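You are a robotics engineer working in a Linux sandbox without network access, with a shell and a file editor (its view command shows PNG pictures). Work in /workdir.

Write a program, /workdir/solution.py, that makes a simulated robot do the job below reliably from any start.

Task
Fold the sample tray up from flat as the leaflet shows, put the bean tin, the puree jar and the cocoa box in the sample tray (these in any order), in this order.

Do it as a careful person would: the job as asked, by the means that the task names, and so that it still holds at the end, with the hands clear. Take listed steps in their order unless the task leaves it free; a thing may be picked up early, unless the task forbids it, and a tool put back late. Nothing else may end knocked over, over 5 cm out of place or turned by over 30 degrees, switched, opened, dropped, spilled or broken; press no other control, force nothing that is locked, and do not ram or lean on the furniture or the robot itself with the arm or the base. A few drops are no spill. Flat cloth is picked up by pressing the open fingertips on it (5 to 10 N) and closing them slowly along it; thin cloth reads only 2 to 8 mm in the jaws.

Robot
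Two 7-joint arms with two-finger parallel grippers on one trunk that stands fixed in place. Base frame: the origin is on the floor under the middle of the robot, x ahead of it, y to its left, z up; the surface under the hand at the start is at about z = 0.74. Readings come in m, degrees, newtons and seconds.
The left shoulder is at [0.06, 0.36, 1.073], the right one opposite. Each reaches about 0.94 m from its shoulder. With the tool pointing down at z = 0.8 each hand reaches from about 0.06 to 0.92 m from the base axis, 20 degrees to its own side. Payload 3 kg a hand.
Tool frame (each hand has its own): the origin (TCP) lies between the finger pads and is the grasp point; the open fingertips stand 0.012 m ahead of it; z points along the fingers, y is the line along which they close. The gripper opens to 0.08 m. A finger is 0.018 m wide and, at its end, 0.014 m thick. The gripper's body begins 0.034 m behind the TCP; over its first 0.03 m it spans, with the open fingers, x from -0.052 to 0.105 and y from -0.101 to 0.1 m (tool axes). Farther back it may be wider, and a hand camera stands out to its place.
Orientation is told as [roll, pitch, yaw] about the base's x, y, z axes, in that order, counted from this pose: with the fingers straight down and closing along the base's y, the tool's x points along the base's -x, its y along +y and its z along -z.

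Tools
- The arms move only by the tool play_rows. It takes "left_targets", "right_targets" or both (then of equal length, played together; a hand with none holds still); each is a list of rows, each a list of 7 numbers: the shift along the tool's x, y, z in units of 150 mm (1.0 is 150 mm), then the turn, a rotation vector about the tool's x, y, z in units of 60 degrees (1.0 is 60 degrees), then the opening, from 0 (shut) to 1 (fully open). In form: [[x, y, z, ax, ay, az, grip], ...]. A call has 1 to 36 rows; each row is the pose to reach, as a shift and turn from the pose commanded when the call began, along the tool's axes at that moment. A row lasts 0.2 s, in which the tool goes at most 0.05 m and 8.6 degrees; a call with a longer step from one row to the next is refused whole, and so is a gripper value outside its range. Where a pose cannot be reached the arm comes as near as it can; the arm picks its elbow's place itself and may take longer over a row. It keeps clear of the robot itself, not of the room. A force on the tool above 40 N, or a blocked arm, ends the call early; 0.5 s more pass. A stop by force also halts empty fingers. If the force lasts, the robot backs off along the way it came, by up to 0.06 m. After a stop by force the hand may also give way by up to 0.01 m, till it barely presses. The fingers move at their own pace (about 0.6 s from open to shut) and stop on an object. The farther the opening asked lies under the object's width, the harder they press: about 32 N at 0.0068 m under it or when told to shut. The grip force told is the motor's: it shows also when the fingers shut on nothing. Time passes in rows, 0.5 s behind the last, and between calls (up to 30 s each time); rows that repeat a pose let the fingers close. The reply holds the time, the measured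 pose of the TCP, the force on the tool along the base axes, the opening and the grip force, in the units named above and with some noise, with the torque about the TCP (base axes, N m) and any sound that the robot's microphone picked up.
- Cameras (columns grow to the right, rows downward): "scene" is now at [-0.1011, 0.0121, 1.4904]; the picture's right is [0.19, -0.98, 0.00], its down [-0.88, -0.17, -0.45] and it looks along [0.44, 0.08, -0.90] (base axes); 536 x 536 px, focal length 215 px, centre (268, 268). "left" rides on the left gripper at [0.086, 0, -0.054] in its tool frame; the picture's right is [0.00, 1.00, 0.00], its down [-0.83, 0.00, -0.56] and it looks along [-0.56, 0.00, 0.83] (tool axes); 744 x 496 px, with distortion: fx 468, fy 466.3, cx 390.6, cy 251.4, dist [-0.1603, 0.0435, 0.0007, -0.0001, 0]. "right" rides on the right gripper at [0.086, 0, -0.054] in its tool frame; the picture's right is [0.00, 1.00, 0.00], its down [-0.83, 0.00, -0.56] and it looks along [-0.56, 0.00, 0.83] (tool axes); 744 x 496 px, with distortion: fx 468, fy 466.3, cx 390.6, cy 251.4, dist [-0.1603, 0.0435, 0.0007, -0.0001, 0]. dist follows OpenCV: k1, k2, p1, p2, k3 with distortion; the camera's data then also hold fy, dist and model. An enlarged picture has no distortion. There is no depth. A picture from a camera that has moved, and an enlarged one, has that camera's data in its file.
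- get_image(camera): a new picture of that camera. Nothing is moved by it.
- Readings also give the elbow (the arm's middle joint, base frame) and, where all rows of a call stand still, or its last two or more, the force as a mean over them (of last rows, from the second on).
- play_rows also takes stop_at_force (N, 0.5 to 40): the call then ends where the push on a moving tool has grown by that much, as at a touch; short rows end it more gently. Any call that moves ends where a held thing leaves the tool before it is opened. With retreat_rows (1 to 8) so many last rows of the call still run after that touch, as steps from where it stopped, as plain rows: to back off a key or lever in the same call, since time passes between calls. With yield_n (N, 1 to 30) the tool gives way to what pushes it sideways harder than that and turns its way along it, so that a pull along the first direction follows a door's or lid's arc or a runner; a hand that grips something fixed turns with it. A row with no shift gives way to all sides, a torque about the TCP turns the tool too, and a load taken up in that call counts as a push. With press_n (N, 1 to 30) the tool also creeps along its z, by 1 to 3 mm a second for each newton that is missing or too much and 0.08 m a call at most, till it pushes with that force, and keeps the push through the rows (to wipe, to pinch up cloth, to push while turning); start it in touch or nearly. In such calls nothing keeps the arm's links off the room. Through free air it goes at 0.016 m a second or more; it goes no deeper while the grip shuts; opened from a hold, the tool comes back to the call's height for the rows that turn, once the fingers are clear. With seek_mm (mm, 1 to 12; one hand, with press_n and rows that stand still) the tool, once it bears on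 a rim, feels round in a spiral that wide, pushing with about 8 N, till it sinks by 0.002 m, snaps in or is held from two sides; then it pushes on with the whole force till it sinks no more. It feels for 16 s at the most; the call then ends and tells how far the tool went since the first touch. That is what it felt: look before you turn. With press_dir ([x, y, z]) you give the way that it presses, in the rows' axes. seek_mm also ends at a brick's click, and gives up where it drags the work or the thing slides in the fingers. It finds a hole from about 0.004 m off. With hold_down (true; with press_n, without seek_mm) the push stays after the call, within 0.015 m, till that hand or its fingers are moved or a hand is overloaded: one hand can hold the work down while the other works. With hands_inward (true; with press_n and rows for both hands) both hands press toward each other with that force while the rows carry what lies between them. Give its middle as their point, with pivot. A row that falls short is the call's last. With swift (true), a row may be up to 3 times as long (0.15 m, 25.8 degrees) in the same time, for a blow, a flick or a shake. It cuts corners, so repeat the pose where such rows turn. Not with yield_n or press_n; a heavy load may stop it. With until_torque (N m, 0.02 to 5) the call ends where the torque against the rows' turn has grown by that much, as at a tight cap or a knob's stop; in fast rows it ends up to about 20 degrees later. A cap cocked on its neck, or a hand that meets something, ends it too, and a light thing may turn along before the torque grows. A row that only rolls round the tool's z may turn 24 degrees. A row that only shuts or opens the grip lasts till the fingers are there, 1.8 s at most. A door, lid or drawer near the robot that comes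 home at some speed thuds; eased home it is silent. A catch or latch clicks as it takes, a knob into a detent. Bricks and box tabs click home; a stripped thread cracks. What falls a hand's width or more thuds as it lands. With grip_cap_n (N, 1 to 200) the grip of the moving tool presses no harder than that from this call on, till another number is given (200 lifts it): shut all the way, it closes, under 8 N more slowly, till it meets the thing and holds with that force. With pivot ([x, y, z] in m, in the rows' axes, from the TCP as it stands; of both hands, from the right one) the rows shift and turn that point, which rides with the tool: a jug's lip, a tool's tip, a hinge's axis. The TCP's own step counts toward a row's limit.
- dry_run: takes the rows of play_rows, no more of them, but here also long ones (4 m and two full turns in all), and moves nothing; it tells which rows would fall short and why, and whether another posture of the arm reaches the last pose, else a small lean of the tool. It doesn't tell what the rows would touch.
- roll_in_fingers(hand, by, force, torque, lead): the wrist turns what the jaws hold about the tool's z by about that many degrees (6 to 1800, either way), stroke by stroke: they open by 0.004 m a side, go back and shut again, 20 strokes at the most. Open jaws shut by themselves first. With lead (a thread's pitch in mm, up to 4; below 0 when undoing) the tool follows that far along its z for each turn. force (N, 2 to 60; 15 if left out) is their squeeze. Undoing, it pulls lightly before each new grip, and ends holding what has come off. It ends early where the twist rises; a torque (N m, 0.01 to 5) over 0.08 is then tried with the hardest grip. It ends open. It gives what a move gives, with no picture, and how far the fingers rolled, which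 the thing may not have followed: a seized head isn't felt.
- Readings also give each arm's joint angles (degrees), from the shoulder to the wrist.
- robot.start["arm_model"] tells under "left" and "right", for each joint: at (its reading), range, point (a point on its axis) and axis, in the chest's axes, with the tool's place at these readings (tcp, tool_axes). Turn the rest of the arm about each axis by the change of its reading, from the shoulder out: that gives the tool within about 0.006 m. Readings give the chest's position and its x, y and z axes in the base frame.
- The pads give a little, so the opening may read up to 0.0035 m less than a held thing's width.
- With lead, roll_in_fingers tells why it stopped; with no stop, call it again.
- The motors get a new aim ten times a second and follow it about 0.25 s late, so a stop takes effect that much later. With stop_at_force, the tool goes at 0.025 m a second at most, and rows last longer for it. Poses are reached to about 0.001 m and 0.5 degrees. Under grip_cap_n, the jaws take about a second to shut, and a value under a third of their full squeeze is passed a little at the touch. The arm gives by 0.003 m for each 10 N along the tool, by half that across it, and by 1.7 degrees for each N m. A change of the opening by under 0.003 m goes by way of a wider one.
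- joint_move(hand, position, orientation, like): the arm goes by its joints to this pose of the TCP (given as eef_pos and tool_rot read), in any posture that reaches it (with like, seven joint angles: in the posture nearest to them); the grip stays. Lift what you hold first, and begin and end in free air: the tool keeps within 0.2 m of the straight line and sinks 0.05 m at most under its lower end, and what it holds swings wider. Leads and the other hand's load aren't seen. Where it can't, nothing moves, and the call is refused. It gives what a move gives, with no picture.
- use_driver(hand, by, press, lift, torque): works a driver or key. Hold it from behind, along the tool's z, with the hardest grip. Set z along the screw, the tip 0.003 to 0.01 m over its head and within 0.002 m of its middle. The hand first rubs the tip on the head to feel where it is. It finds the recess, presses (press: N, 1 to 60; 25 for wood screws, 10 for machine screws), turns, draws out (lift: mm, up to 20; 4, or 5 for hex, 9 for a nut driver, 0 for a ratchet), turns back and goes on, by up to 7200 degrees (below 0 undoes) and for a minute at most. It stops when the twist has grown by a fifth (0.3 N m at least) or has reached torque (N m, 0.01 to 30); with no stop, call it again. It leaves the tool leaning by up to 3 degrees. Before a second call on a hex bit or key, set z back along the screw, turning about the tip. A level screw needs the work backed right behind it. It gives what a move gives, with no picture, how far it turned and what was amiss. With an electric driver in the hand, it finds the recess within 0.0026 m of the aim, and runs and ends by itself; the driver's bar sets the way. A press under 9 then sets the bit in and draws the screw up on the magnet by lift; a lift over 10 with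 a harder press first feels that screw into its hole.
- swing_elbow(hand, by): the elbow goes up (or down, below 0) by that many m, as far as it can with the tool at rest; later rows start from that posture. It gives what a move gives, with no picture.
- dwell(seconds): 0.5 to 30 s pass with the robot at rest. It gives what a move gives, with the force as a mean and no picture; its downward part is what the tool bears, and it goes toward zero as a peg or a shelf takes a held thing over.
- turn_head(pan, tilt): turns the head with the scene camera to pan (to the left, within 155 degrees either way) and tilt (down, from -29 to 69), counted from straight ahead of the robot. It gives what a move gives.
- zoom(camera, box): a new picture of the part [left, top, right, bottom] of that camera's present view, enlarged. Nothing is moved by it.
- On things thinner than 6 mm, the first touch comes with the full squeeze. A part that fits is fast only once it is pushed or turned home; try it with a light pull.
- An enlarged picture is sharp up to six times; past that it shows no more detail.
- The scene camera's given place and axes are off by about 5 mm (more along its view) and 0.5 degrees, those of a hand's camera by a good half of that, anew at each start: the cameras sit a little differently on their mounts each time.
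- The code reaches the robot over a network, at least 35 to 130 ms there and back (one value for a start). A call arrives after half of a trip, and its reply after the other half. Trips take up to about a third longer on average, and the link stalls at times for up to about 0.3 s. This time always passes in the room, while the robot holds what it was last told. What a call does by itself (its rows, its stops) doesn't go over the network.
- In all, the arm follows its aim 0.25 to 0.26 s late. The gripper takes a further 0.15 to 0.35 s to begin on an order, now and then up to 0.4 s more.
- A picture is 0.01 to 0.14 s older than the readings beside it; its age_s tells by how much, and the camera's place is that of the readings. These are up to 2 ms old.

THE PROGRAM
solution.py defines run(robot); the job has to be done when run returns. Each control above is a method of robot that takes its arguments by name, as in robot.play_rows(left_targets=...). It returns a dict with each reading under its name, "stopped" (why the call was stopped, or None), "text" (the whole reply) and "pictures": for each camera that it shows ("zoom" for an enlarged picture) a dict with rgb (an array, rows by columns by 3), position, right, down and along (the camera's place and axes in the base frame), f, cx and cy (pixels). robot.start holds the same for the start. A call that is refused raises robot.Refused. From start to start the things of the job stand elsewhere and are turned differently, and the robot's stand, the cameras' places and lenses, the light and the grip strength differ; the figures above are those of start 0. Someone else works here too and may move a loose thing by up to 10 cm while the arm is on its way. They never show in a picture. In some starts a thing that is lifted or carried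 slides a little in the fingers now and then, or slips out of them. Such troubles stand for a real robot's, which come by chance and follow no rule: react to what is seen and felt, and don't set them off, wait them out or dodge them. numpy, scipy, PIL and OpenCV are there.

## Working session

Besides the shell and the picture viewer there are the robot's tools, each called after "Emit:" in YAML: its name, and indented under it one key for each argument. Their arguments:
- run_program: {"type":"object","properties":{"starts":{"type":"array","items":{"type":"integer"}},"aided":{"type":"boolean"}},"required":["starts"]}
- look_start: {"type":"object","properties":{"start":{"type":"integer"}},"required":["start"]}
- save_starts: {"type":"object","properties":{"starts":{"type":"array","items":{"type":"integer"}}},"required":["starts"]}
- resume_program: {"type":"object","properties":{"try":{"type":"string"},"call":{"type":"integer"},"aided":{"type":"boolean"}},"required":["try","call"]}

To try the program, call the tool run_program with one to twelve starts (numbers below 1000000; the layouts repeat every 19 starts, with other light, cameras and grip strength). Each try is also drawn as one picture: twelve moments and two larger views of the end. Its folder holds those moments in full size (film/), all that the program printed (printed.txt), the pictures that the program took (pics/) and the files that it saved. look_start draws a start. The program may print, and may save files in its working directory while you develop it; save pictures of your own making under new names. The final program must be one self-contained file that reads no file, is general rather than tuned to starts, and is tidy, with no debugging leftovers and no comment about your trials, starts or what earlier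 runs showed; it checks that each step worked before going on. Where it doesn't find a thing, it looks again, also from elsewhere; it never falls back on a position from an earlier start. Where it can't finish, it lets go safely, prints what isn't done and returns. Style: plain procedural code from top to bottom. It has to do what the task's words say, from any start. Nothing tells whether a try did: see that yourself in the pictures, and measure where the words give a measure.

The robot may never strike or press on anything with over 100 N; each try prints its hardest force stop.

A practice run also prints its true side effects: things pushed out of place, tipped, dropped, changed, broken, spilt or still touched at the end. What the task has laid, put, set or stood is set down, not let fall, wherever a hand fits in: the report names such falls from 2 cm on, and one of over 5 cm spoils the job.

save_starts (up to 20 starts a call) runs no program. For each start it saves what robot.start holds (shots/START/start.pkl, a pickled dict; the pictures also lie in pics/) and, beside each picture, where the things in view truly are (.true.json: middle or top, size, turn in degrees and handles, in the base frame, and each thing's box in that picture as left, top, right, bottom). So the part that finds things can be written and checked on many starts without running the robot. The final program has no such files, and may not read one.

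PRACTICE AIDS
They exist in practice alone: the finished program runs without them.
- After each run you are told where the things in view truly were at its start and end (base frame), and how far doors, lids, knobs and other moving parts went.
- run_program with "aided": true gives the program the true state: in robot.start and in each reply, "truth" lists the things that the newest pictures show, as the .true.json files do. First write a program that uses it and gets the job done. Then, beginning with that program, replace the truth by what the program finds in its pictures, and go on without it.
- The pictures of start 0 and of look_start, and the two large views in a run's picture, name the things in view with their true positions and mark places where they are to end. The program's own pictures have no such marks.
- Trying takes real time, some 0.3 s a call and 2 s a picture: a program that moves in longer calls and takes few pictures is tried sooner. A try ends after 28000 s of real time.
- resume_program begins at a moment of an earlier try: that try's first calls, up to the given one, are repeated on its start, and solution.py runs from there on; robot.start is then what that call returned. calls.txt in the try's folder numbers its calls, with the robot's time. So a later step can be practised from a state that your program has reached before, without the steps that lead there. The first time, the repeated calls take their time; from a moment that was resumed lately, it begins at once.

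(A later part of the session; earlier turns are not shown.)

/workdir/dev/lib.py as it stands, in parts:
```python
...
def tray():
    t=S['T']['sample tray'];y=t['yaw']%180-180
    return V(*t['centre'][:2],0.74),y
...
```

```bash
mkdir -p /workdir/src; cd /workdir; cat > src/a_head.py <<'E'
"""Fold the sample tray up from its flat blank, then put the tin, the jar and the box in it.

Lengths are in mm and angles in degrees; heights count from the table top.
A frame is (x, y, yaw) on the table. The tray's frame has x across the tray, away from
the robot, and y along it. A hand's pose is (x, y, z, yaw, tilt, grip), where x, y, z is
the point midway between the fingertips.
"""
from types import SimpleNamespace

import cv2
import numpy as np
from scipy.spatial.transform import Rotation

TABLE_TOP = np.array([0.0, 0.0, 740.0])
FINGERS_DOWN = np.diag([-1.0, 1.0, -1.0])
TCP_TO_TIPS = np.array([0.0, 0.0, 12.0])
TIPS_TO_CAMERA = np.array([86.0, 0.0, -66.0])
SIDES = {"left": 1, "right": -1}
NEAR, FAR = -1, 1
EARS = [(side, end) for end in (-1, 1) for side in (FAR, NEAR)]

# The blank: creases and free edges, measured from its middle.
WALL_CREASE, WALL_HEIGHT = 66.0, 57.0
EAR_CREASE, END_CREASE, KNEE, FLAP_EDGE = 103.5, 106.0, 163.0, 223.0

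# For each thing: its size and its place along the tray.
THINGS = {
    "cocoa box": SimpleNamespace(length=52, width=36, height=46, place=0),
    "bean tin": SimpleNamespace(length=51, width=51, height=50, place=57),
    "puree jar": SimpleNamespace(length=46, width=46, height=49, place=-56),
}


class Trouble(Exception):
    """A step did not go as planned."""


# ---------------------------------------------------------------- geometry

def cos(angle):
    return np.cos(np.radians(angle))


def sin(angle):
    return np.sin(np.radians(angle))


def wrap(angle, period):
    return (angle + period / 2) % period - period / 2


def to_world(frame, points):
    """Points (x, y, ...) of a frame, in the robot's coordinates."""
    out = np.array(points, float)
    x, y = out[..., 0].copy(), out[..., 1].copy()
    out[..., 0] = frame[0] + cos(frame[2]) * x - sin(frame[2]) * y
    out[..., 1] = frame[1] + sin(frame[2]) * x + cos(frame[2]) * y
    return out


def to_frame(frame, points):
    out = np.array(points, float)
    out[..., :2] -= frame[:2]
    return to_world((0, 0, -frame[2]), out)


def rectangle(x0, x1, y0, y1, z):
    return np.array([(x0, y0, z), (x1, y0, z), (x1, y1, z), (x0, y1, z)], float)


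def grid(xs, ys, z):
    x, y = np.meshgrid(xs, ys, indexing="ij")
    return np.stack([x, y, np.full(x.shape, z)], -1).astype(float)


def distance_to_area(points, frame, x0, x1, y0, y1):
    """How far points lie from a rectangle given in a frame; below zero inside it."""
    local = to_frame(frame, points)
    dx = np.maximum(x0 - local[..., 0], local[..., 0] - x1)
    dy = np.maximum(y0 - local[..., 1], local[..., 1] - y1)
    return np.hypot(np.maximum(dx, 0), np.maximum(dy, 0)) + np.minimum(np.maximum(dx, dy), 0)


def wall_points(side, wall, up, y, inward=0.0):
    """Points of a long wall standing at an angle: up the wall, along it, and off its inner face."""
    up, y, inward = np.broadcast_arrays(up, y, inward)
    return np.stack([side * (WALL_CREASE + up * cos(wall) - inward * sin(wall)), y,
                     1.5 + up * sin(wall) + inward * cos(wall)], -1)


def ear_points(side, end, wall, ear, up, out):
    out = np.array(out, float)
    return wall_points(side, wall, up, end * (EAR_CREASE + out * cos(ear)), out * sin(ear))


def tray_panels(folds):
    """The card's panels in the tray's frame, for the given state of its folds."""
    panels = [rectangle(-WALL_CREASE, WALL_CREASE, -END_CREASE, END_CREASE, 1.5)]
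    for side in (NEAR, FAR):
        panels.append(wall_points(side, folds[side], [0, 0, WALL_HEIGHT, WALL_HEIGHT],
                                  EAR_CREASE * np.array([-1, 1, 1, -1])))
    for side, end in EARS:
        panels.append(ear_points(side, end, folds[side], folds[side, end],
                                 [1.5, 55, 52, 38, 1.5], [0, 0, 36.5, 61.5, 61.5]))
    for end in (-1, 1):
        up, width = np.array([0, 0, 1, 1]) * (KNEE - END_CREASE), WALL_CREASE * np.array([-1, 1, 1, -1])
        panels.append(np.stack([width, end * (END_CREASE + up * cos(folds["ends"])),
                                1.5 + up * sin(folds["ends"])], -1))
        if folds["ends"] == 0:
            panels.append(np.array([(-63, end * KNEE, 1.5), (63, end * KNEE, 1.5),
                                    (60.5, end * FLAP_EDGE, 1.5), (-60.5, end * FLAP_EDGE, 1.5)]))
    return panels


E
cat > src/b_vision.py <<'E'
# ---------------------------------------------------------------- pictures

def project(view, points):
    ray = (points - view.position) @ view.axes.T
    return view.centre + view.f * ray[..., :2] / np.maximum(ray[..., 2:], 1.0)


def sample(view, image, points):
    """An image's values where a grid of points shows in it; zero outside the picture."""
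    pixels = project(view, points).astype(np.float32)
    return cv2.remap(image.astype(np.float32), pixels[..., 0], pixels[..., 1], cv2.INTER_LINEAR)


def prepare(picture):
    """A picture free of distortion, with colours relative to the table's, and its camera."""
    rgb, f = np.ascontiguousarray(picture["rgb"]), picture["f"]
    centre = np.array([picture["cx"], picture["cy"]], float)
    if picture.get("dist") is not None:
        lens = np.array([[f, 0, centre[0]], [0, picture["fy"], centre[1]], [0, 0, 1]])
        f = 0.92 * f
        ideal = np.array([[f, 0, centre[0]], [0, f, centre[1]], [0, 0, 1]])
        rgb = cv2.undistort(rgb, lens, np.array(picture["dist"], float), None, ideal)
    view = SimpleNamespace(position=np.array(picture["position"]) * 1000 - TABLE_TOP, f=f, centre=centre,
                           axes=np.array([picture[name] for name in ("right", "down", "along")]))
    rgb = cv2.GaussianBlur(rgb.astype(np.float32), (0, 0), 0.7)
    seen = sample(view, rgb, grid(np.arange(300, 800, 5), np.arange(-600, 600, 5), 0)).reshape(-1, 3)
    pale = seen[(seen[:, 0] > 0.85 * seen[:, 1]) & (seen[:, 0] < 1.3 * seen[:, 1]) & (seen[:, 1] > 30)]
    if len(pale) < 20:
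        raise Trouble("the table is not in the picture")
    view.colour = rgb / np.median(pale[pale[:, 1] >= np.median(pale[:, 1])], axis=0)
    view.bright = view.colour.mean(axis=2)
    red = (view.colour[..., 0] + 0.02) / (view.colour[..., 1] + 0.02)
    blue = (view.colour[..., 2] + 0.02) / (view.colour[..., 1] + 0.02)
    view.teal = (red < 0.68) & (blue > 0.9) & (blue < 1.5)
    view.orange = (red > 1.35) & (blue < 0.8 * red) & (blue < 1.12)
    view.purple = (red > 1.22) & (blue > 1.3)
    view.cream = (abs(red - 1) < 0.09) & (abs(blue - 1) < 0.09) & (view.bright > 0.45)
    return view


def covered(view, evidence, panels):
    """The sum of the evidence within the outline that convex panels have in a picture."""
    canvas = np.zeros(evidence.shape, np.uint8)
    for panel in panels:
        corners = np.round(np.clip(project(view, panel), -4000, 4000) * 16).astype(np.int32)
        cv2.fillConvexPoly(canvas, cv2.convexHull(corners), 1, shift=4)
    return cv2.mean(evidence, canvas)[0] * cv2.countNonZero(canvas)


def climb(score, start, steps):
    """The values that score best, by a pattern search with shrinking steps."""
    values = np.array(start, float)
    best = score(values)
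    for step in steps:
        for _ in range(12):
            before = best
            for change in np.vstack([np.eye(len(values)), -np.eye(len(values))]) * step:
                trial = score(values + change)
                if trial > best:
                    values, best = values + change, trial
            if best == before:
                break
    return values


def blobs(mask, least):
    """The outlines of a mask's connected parts, largest first."""
    outlines = cv2.findContours(mask.astype(np.uint8), cv2.RETR_EXTERNAL, cv2.CHAIN_APPROX_NONE)[0]
    return sorted((o for o in outlines if cv2.contourArea(o) >= least), key=cv2.contourArea, reverse=True)


def filled(shape, outline):
    return cv2.fillPoly(np.zeros(shape, np.uint8), [outline], 1)


# ---------------------------------------------------------------- finding the tray, the table and the things

PLAN_STEP = 2
PLAN_XS, PLAN_YS = np.arange(150, 1100, PLAN_STEP), np.arange(-800, 800, PLAN_STEP)


def plan_point(column, row):
    return np.stack([PLAN_XS[0] + PLAN_STEP * row, PLAN_YS[0] + PLAN_STEP * column], -1)


def fit_tray(view, guess, folds, steps):
    """The tray's frame and its long walls' angles that explain a picture best, and how well."""
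    teal = view.teal.astype(np.float32)
    other = ~view.teal & (view.bright > 0.3) & (view.colour[..., 2] < 1.15 * view.colour[..., 0])
    evidence = teal - other
    raised = [side for side in (NEAR, FAR) if folds[side] > 0]

    def panels(values):
        state = {**folds, **dict(zip(raised, values[3:]))}
        return [to_world(values[:3] * (1, 1, 0.5), panel) for panel in tray_panels(state)]

    start = [guess[0], guess[1], 2 * guess[2]] + [folds[side] for side in raised]
    values = climb(lambda v: covered(view, evidence, panels(v)), start, steps)
    match = covered(view, teal, panels(values)) / max(covered(view, np.ones_like(teal), panels(values)), 1)
    return values[:3] * (1, 1, 0.5), dict(zip(raised, values[3:])), match


def find_tray(view, folds):
    """The tray's frame from a wide picture, or None."""
    teal = sample(view, view.teal, grid(PLAN_XS, PLAN_YS, 0)) > 0.5
    teal[:, abs(PLAN_YS) > 560] = False
    fits = []
    for outline in blobs(cv2.morphologyEx(teal.astype(np.uint8), cv2.MORPH_CLOSE, np.ones((3, 3))), 4000)[:3]:
        rows, columns = np.nonzero(filled(teal.shape, outline))
        points = plan_point(columns, rows)
        along = np.linalg.eigh(np.cov(points.T))[1][:, 1]
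        guess = (*points.mean(axis=0), wrap(np.degrees(np.arctan2(along[1], along[0])) - 90, 180))
        frame, _, match = fit_tray(view, guess, folds, (16, 8, 4, 2, 1))
        if match > 0.7:
            fits.append((np.hypot(frame[0], frame[1]), frame))
    return min(fits, key=lambda fit: fit[0])[1] if fits else None


def find_table(view, tray):
    """The table's outline and bare parts, a frame on its near edge, and the depth up to the leaflet."""
    plan = grid(PLAN_XS, PLAN_YS, 0)
    cream = (sample(view, view.cream, plan) > 0.5).astype(np.uint8)
    blank = np.minimum(distance_to_area(plan, tray, -123, 123, -165, 165),
                       distance_to_area(plan, tray, -66, 66, -225, 225))
    solid = cv2.morphologyEx(cream, cv2.MORPH_OPEN, np.ones((9, 9)))
    parts = [o for o in blobs(solid, 1500) if blank[o[:, 0, 1], o[:, 0, 0]].min() < 40]
    if not parts:
        raise Trouble("the table is not found")
    top = filled(cream.shape, cv2.convexHull(np.vstack(parts)))
    middle = (abs(PLAN_YS) < 300) & top.any(axis=0)
    slope, offset = np.polyfit(PLAN_YS[middle], PLAN_XS[top.argmax(axis=0)][middle], 1)
    edge = np.array([offset, 0, -np.degrees(np.arctan(slope))])
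    drawings = (sample(view, view.teal, plan) > 0.5) & (blank > 15) & (cv2.erode(top, np.ones((15, 15))) > 0)
    drawings = to_frame(edge, plan[cv2.morphologyEx(drawings.astype(np.uint8), cv2.MORPH_OPEN, np.ones((7, 7))) > 0])
    drawings = drawings[drawings[:, 0] > 250]
    if len(drawings) < 200:
        raise Trouble("the leaflet is not found")
    lowest = drawings[drawings[:, 0] < drawings[:, 0].min() + 130]
    return SimpleNamespace(top=top, edge=edge, bare=top & (cream | (blank < 15)), depth=drawings[:, 0].min() - 35,
                           leaflet=(lowest[:, 1].min() - 25, lowest[:, 1].max() + 25))


def find_tin(view, region):
    """The tin shows a dark disc in a bright ring."""
    image = sample(view, view.colour[..., 2], grid(PLAN_XS, PLAN_YS, THINGS["bean tin"].height))
    x, y = np.meshgrid(*[np.arange(-14, 15) * PLAN_STEP] * 2)
    radius, sector = np.hypot(x, y), np.round(np.arctan2(y, x) * 4 / np.pi) % 8

    def mean(part):
        return cv2.filter2D(image, -1, (part / part.sum()).astype(np.float32))

    score = np.min([mean((abs(radius - 22.5) < 2) & (sector == k)) - mean((abs(radius - 15.5) < 2) & (sector == k))
                    for k in range(8)], axis=0) * region * (mean(radius < 17) < 0.8)
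    row, column = np.unravel_index(cv2.GaussianBlur(score, (0, 0), 0.8).argmax(), score.shape)
    return np.array([*plan_point(column, row), 0.0]), score[row, column] / 0.3


def find_jar(view, region):
    """The jar shows its purple lid."""
    purple = sample(view, view.purple, grid(PLAN_XS, PLAN_YS, THINGS["puree jar"].height - 6)) * region > 0.5
    for outline in blobs(purple, 100)[:1]:
        hull = cv2.moments(cv2.convexHull(outline))
        share = hull["m00"] * PLAN_STEP ** 2 / 1900
        return np.array([*plan_point(hull["m10"] / hull["m00"], hull["m01"] / hull["m00"]), 0.0]), min(share, 1 / share)
    return None, 0.0


def find_box(view, region):
    """The box is orange but for a label low on its side; its length is its frame's y."""
    box = THINGS["cocoa box"]
    orange = sample(view, view.orange, grid(PLAN_XS, PLAN_YS, 0.6 * box.height)) * region > 0.5
    evidence = cv2.morphologyEx(view.orange.astype(np.float32), cv2.MORPH_CLOSE, np.ones((3, 3)))
    top, foot = (rectangle(-box.width / 2, box.width / 2, -box.length / 2, box.length / 2, z) for z in (box.height, 0))
    body, inside, missing = np.vstack([top, foot]), 1.25 * evidence - 0.25, 1 - evidence

    def score(frame):
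        return covered(view, inside, [to_world(frame, body)]) - covered(view, missing, [to_world(frame, top)])

    found = (None, 0.0)
    for outline in blobs(cv2.morphologyEx(orange.astype(np.uint8), cv2.MORPH_OPEN, np.ones((3, 3))), 200)[:3]:
        middle = plan_point(*outline[:, 0].mean(axis=0))
        frame = max((climb(score, (*middle, yaw), (8, 4, 2, 1, 0.5)) for yaw in (-60, 0, 60)), key=score)
        match = score(frame) / covered(view, np.ones_like(evidence), [to_world(frame, body)]) / 0.8
        if match > found[1]:
            found = (frame, match)
    return found


def find_thing(name, views, region):
    """A thing's frame from the picture that shows it best, or None."""
    finder = {"bean tin": find_tin, "puree jar": find_jar, "cocoa box": find_box}[name]
    frame, match = max((finder(view, region) for view in views), key=lambda found: found[1])
    return frame if match > 0.55 else None


E
cat > dev/vt.py <<'E'
import json,glob,pickle,time,sys,numpy as np,cv2
exec(open('/workdir/src/a_head.py').read()+open('/workdir/src/b_vision.py').read())
def load(f):
    f=f[:-4] if f.endswith('.png') else f
    p=json.load(open(f+'.json'));p['rgb']=cv2.imread(f+'.png')[...,::-1].copy();return p
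def truth(s):
    T={}
    for f in glob.glob(f'/workdir/shots/{s}/pics/*.true.json'):
        t=json.load(open(f));t=t['things'] if isinstance(t,dict) else t
        for x in t:T[x['name']]=x
    return T
FLAT={NEAR:0,FAR:0,'ends':0,**{e:0 for e in EARS}}
def draw(view,panels,k=1):
    im=np.clip(view.colour*[190,180,155],0,255).astype('u1')[...,::-1].copy();im=cv2.resize(im,None,fx=k,fy=k,interpolation=cv2.INTER_CUBIC)
    for p in panels: cv2.polylines(im,[np.round(((project(view,p)+.5)*k-.5)*16).astype('i4')],True,(0,0,255),1,cv2.LINE_AA,4)
    return im
def terr(T,n,f,per=180):
    if f is None: return 'NONE'
    t=T[n];return '%.0f,%.0f'%(f[0]-t['centre'][0]*1e3,f[1]-t['centre'][1]*1e3)+(',%.1f'%wrap(f[2]-t['yaw']+90,per) if n in('sample tray','cocoa box') else '')
E
cat > /tmp/t1.py <<'E'
exec(open('/workdir/dev/vt.py').read())
for s in map(int,sys.argv[1:]):
    t0=time.time();T=truth(s);v=prepare(load(f'/workdir/shots/{s}/pics/000_scene'))
    tr=find_tray(v,FLAT);o=[s,terr(T,'sample tray',tr)]
    try:
        tb=find_table(v,tr);o+=['edge',np.round(tb.edge).tolist(),'depth %.0f'%tb.depth,np.round(tb.leaflet).tolist()]
        if 'leaflet' in T:
            L=T['leaflet'];fr=(L['centre'][0]*1e3,L['centre'][1]*1e3,wrap(L['yaw']+90,180));o+=['true',np.round(to_frame(tb.edge,to_world(fr,[(-96.5,-210),(-96.5,210)]))).astype(int).tolist()]
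        for n,fn in(('bean tin',find_tin),('puree jar',find_jar),('cocoa box',find_box)):
            f,m=fn(v,cv2.dilate(tb.top,np.ones((9,9))));o+=['|',terr(T,n,f),'%.2f'%m]
    except Trouble as e:o+=[e]
    print(*o,'%.1fs'%(time.time()-t0))
v=prepare(load('/workdir/runs/035_start13/pics/011_left'));f,w,m=fit_tray(v,(690,120,-30),FLAT,(8,4,2,1,.5));print(f,m)
cv2.imwrite('/tmp/a.png',draw(v,[to_world(f,p) for p in tray_panels(FLAT)],2))
E
python3 /tmp/t1.py $(seq 0 18)
```

```text
0 5,-0,-0.6 the table is not found 0.2s
1 4,13,0.3 the table is not found 0.2s
2 15,-4,0.1 edge [459.0, 0.0, -0.0] depth 387 [-304.0, 172.0] | 16,5 1.34 | 14,-10 0.72 | 12,-10,24.0 0.98 0.5s
3 4,-3,0.7 the table is not found 0.2s
4 10,1,1.5 edge [408.0, 0.0, 0.0] depth 455 [-242.0, 108.0] | 13,5 1.21 | 17,-5 0.54 | 9,-2,1.0 0.64 0.6s
5 12,-3,0.4 edge [301.0, 0.0, -0.0] depth 481 [-354.0, 114.0] | 17,-2 1.21 | 12,-9 0.58 | 8,-5,12.5 0.58 0.5s
6 5,4,-0.2 edge [247.0, 0.0, 0.0] depth 465 [-266.0, 96.0] true [[443, -230], [475, 189]] | 4,6 0.93 | 5,-0 0.60 | 1,2,-8.5 0.85 0.6s
7 -3,2,0.0 the table is not found 0.1s
8 3,6,0.7 edge [226.0, 0.0, 4.0] depth 423 [-436.0, -83.0] | 4,7 1.38 | 6,5 0.49 | 3,6,-10.5 0.54 0.6s
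9 1,1,0.5 edge [250.0, 0.0, 0.0] depth 410 [-338.0, 27.0] true [[397, -296], [415, 124]] | 6,4 1.20 | 6,-1 0.63 | 5,6,-20.5 0.70 0.5s
10 1,10,0.5 the table is not found 0.1s
11 8,15,0.6 the table is not found 0.2s
12 9,-1,-0.2 edge [204.0, 0.0, 0.0] depth 471 [-217.0, 139.0] | 11,4 1.00 | 13,-4 0.56 | 3,-2,11.0 0.86 0.5s
13 2,8,0.0 the table is not found 0.1s
14 7,0,-0.8 edge [303.0, 0.0, -0.0] depth 438 [-284.0, 66.0] true [[432, -257], [386, 161]] | 13,0 1.16 | 9,-4 0.53 | -0,0,0.0 0.27 0.5s
15 8,-6,-0.2 the table is not found 0.2s
16 10,4,0.1 edge [206.0, 0.0, 0.0] depth 384 [-111.0, 245.0] true [[361, -90], [451, 320]] | 11,10 1.02 | 15,-0 0.67 | 13,1,11.0 1.00 0.6s
17 8,10,0.5 edge [255.0, 0.0, 0.0] depth 465 [-268.0, 92.0] true [[437, -240], [453, 180]] | 17,17 1.29 | 10,6 0.61 | 13,8,-8.0 0.91 0.5s
18 5,-2,-0.8 edge [295.0, 0.0, -0.0] depth 504 [-260.0, 94.0] true [[498, -231], [466, 188]] | 284,-89 0.69 | 3,-1 0.59 | -4,2,9.0 0.86 0.5s
[693.5 113.  -32. ] 0.9366683029732132
```

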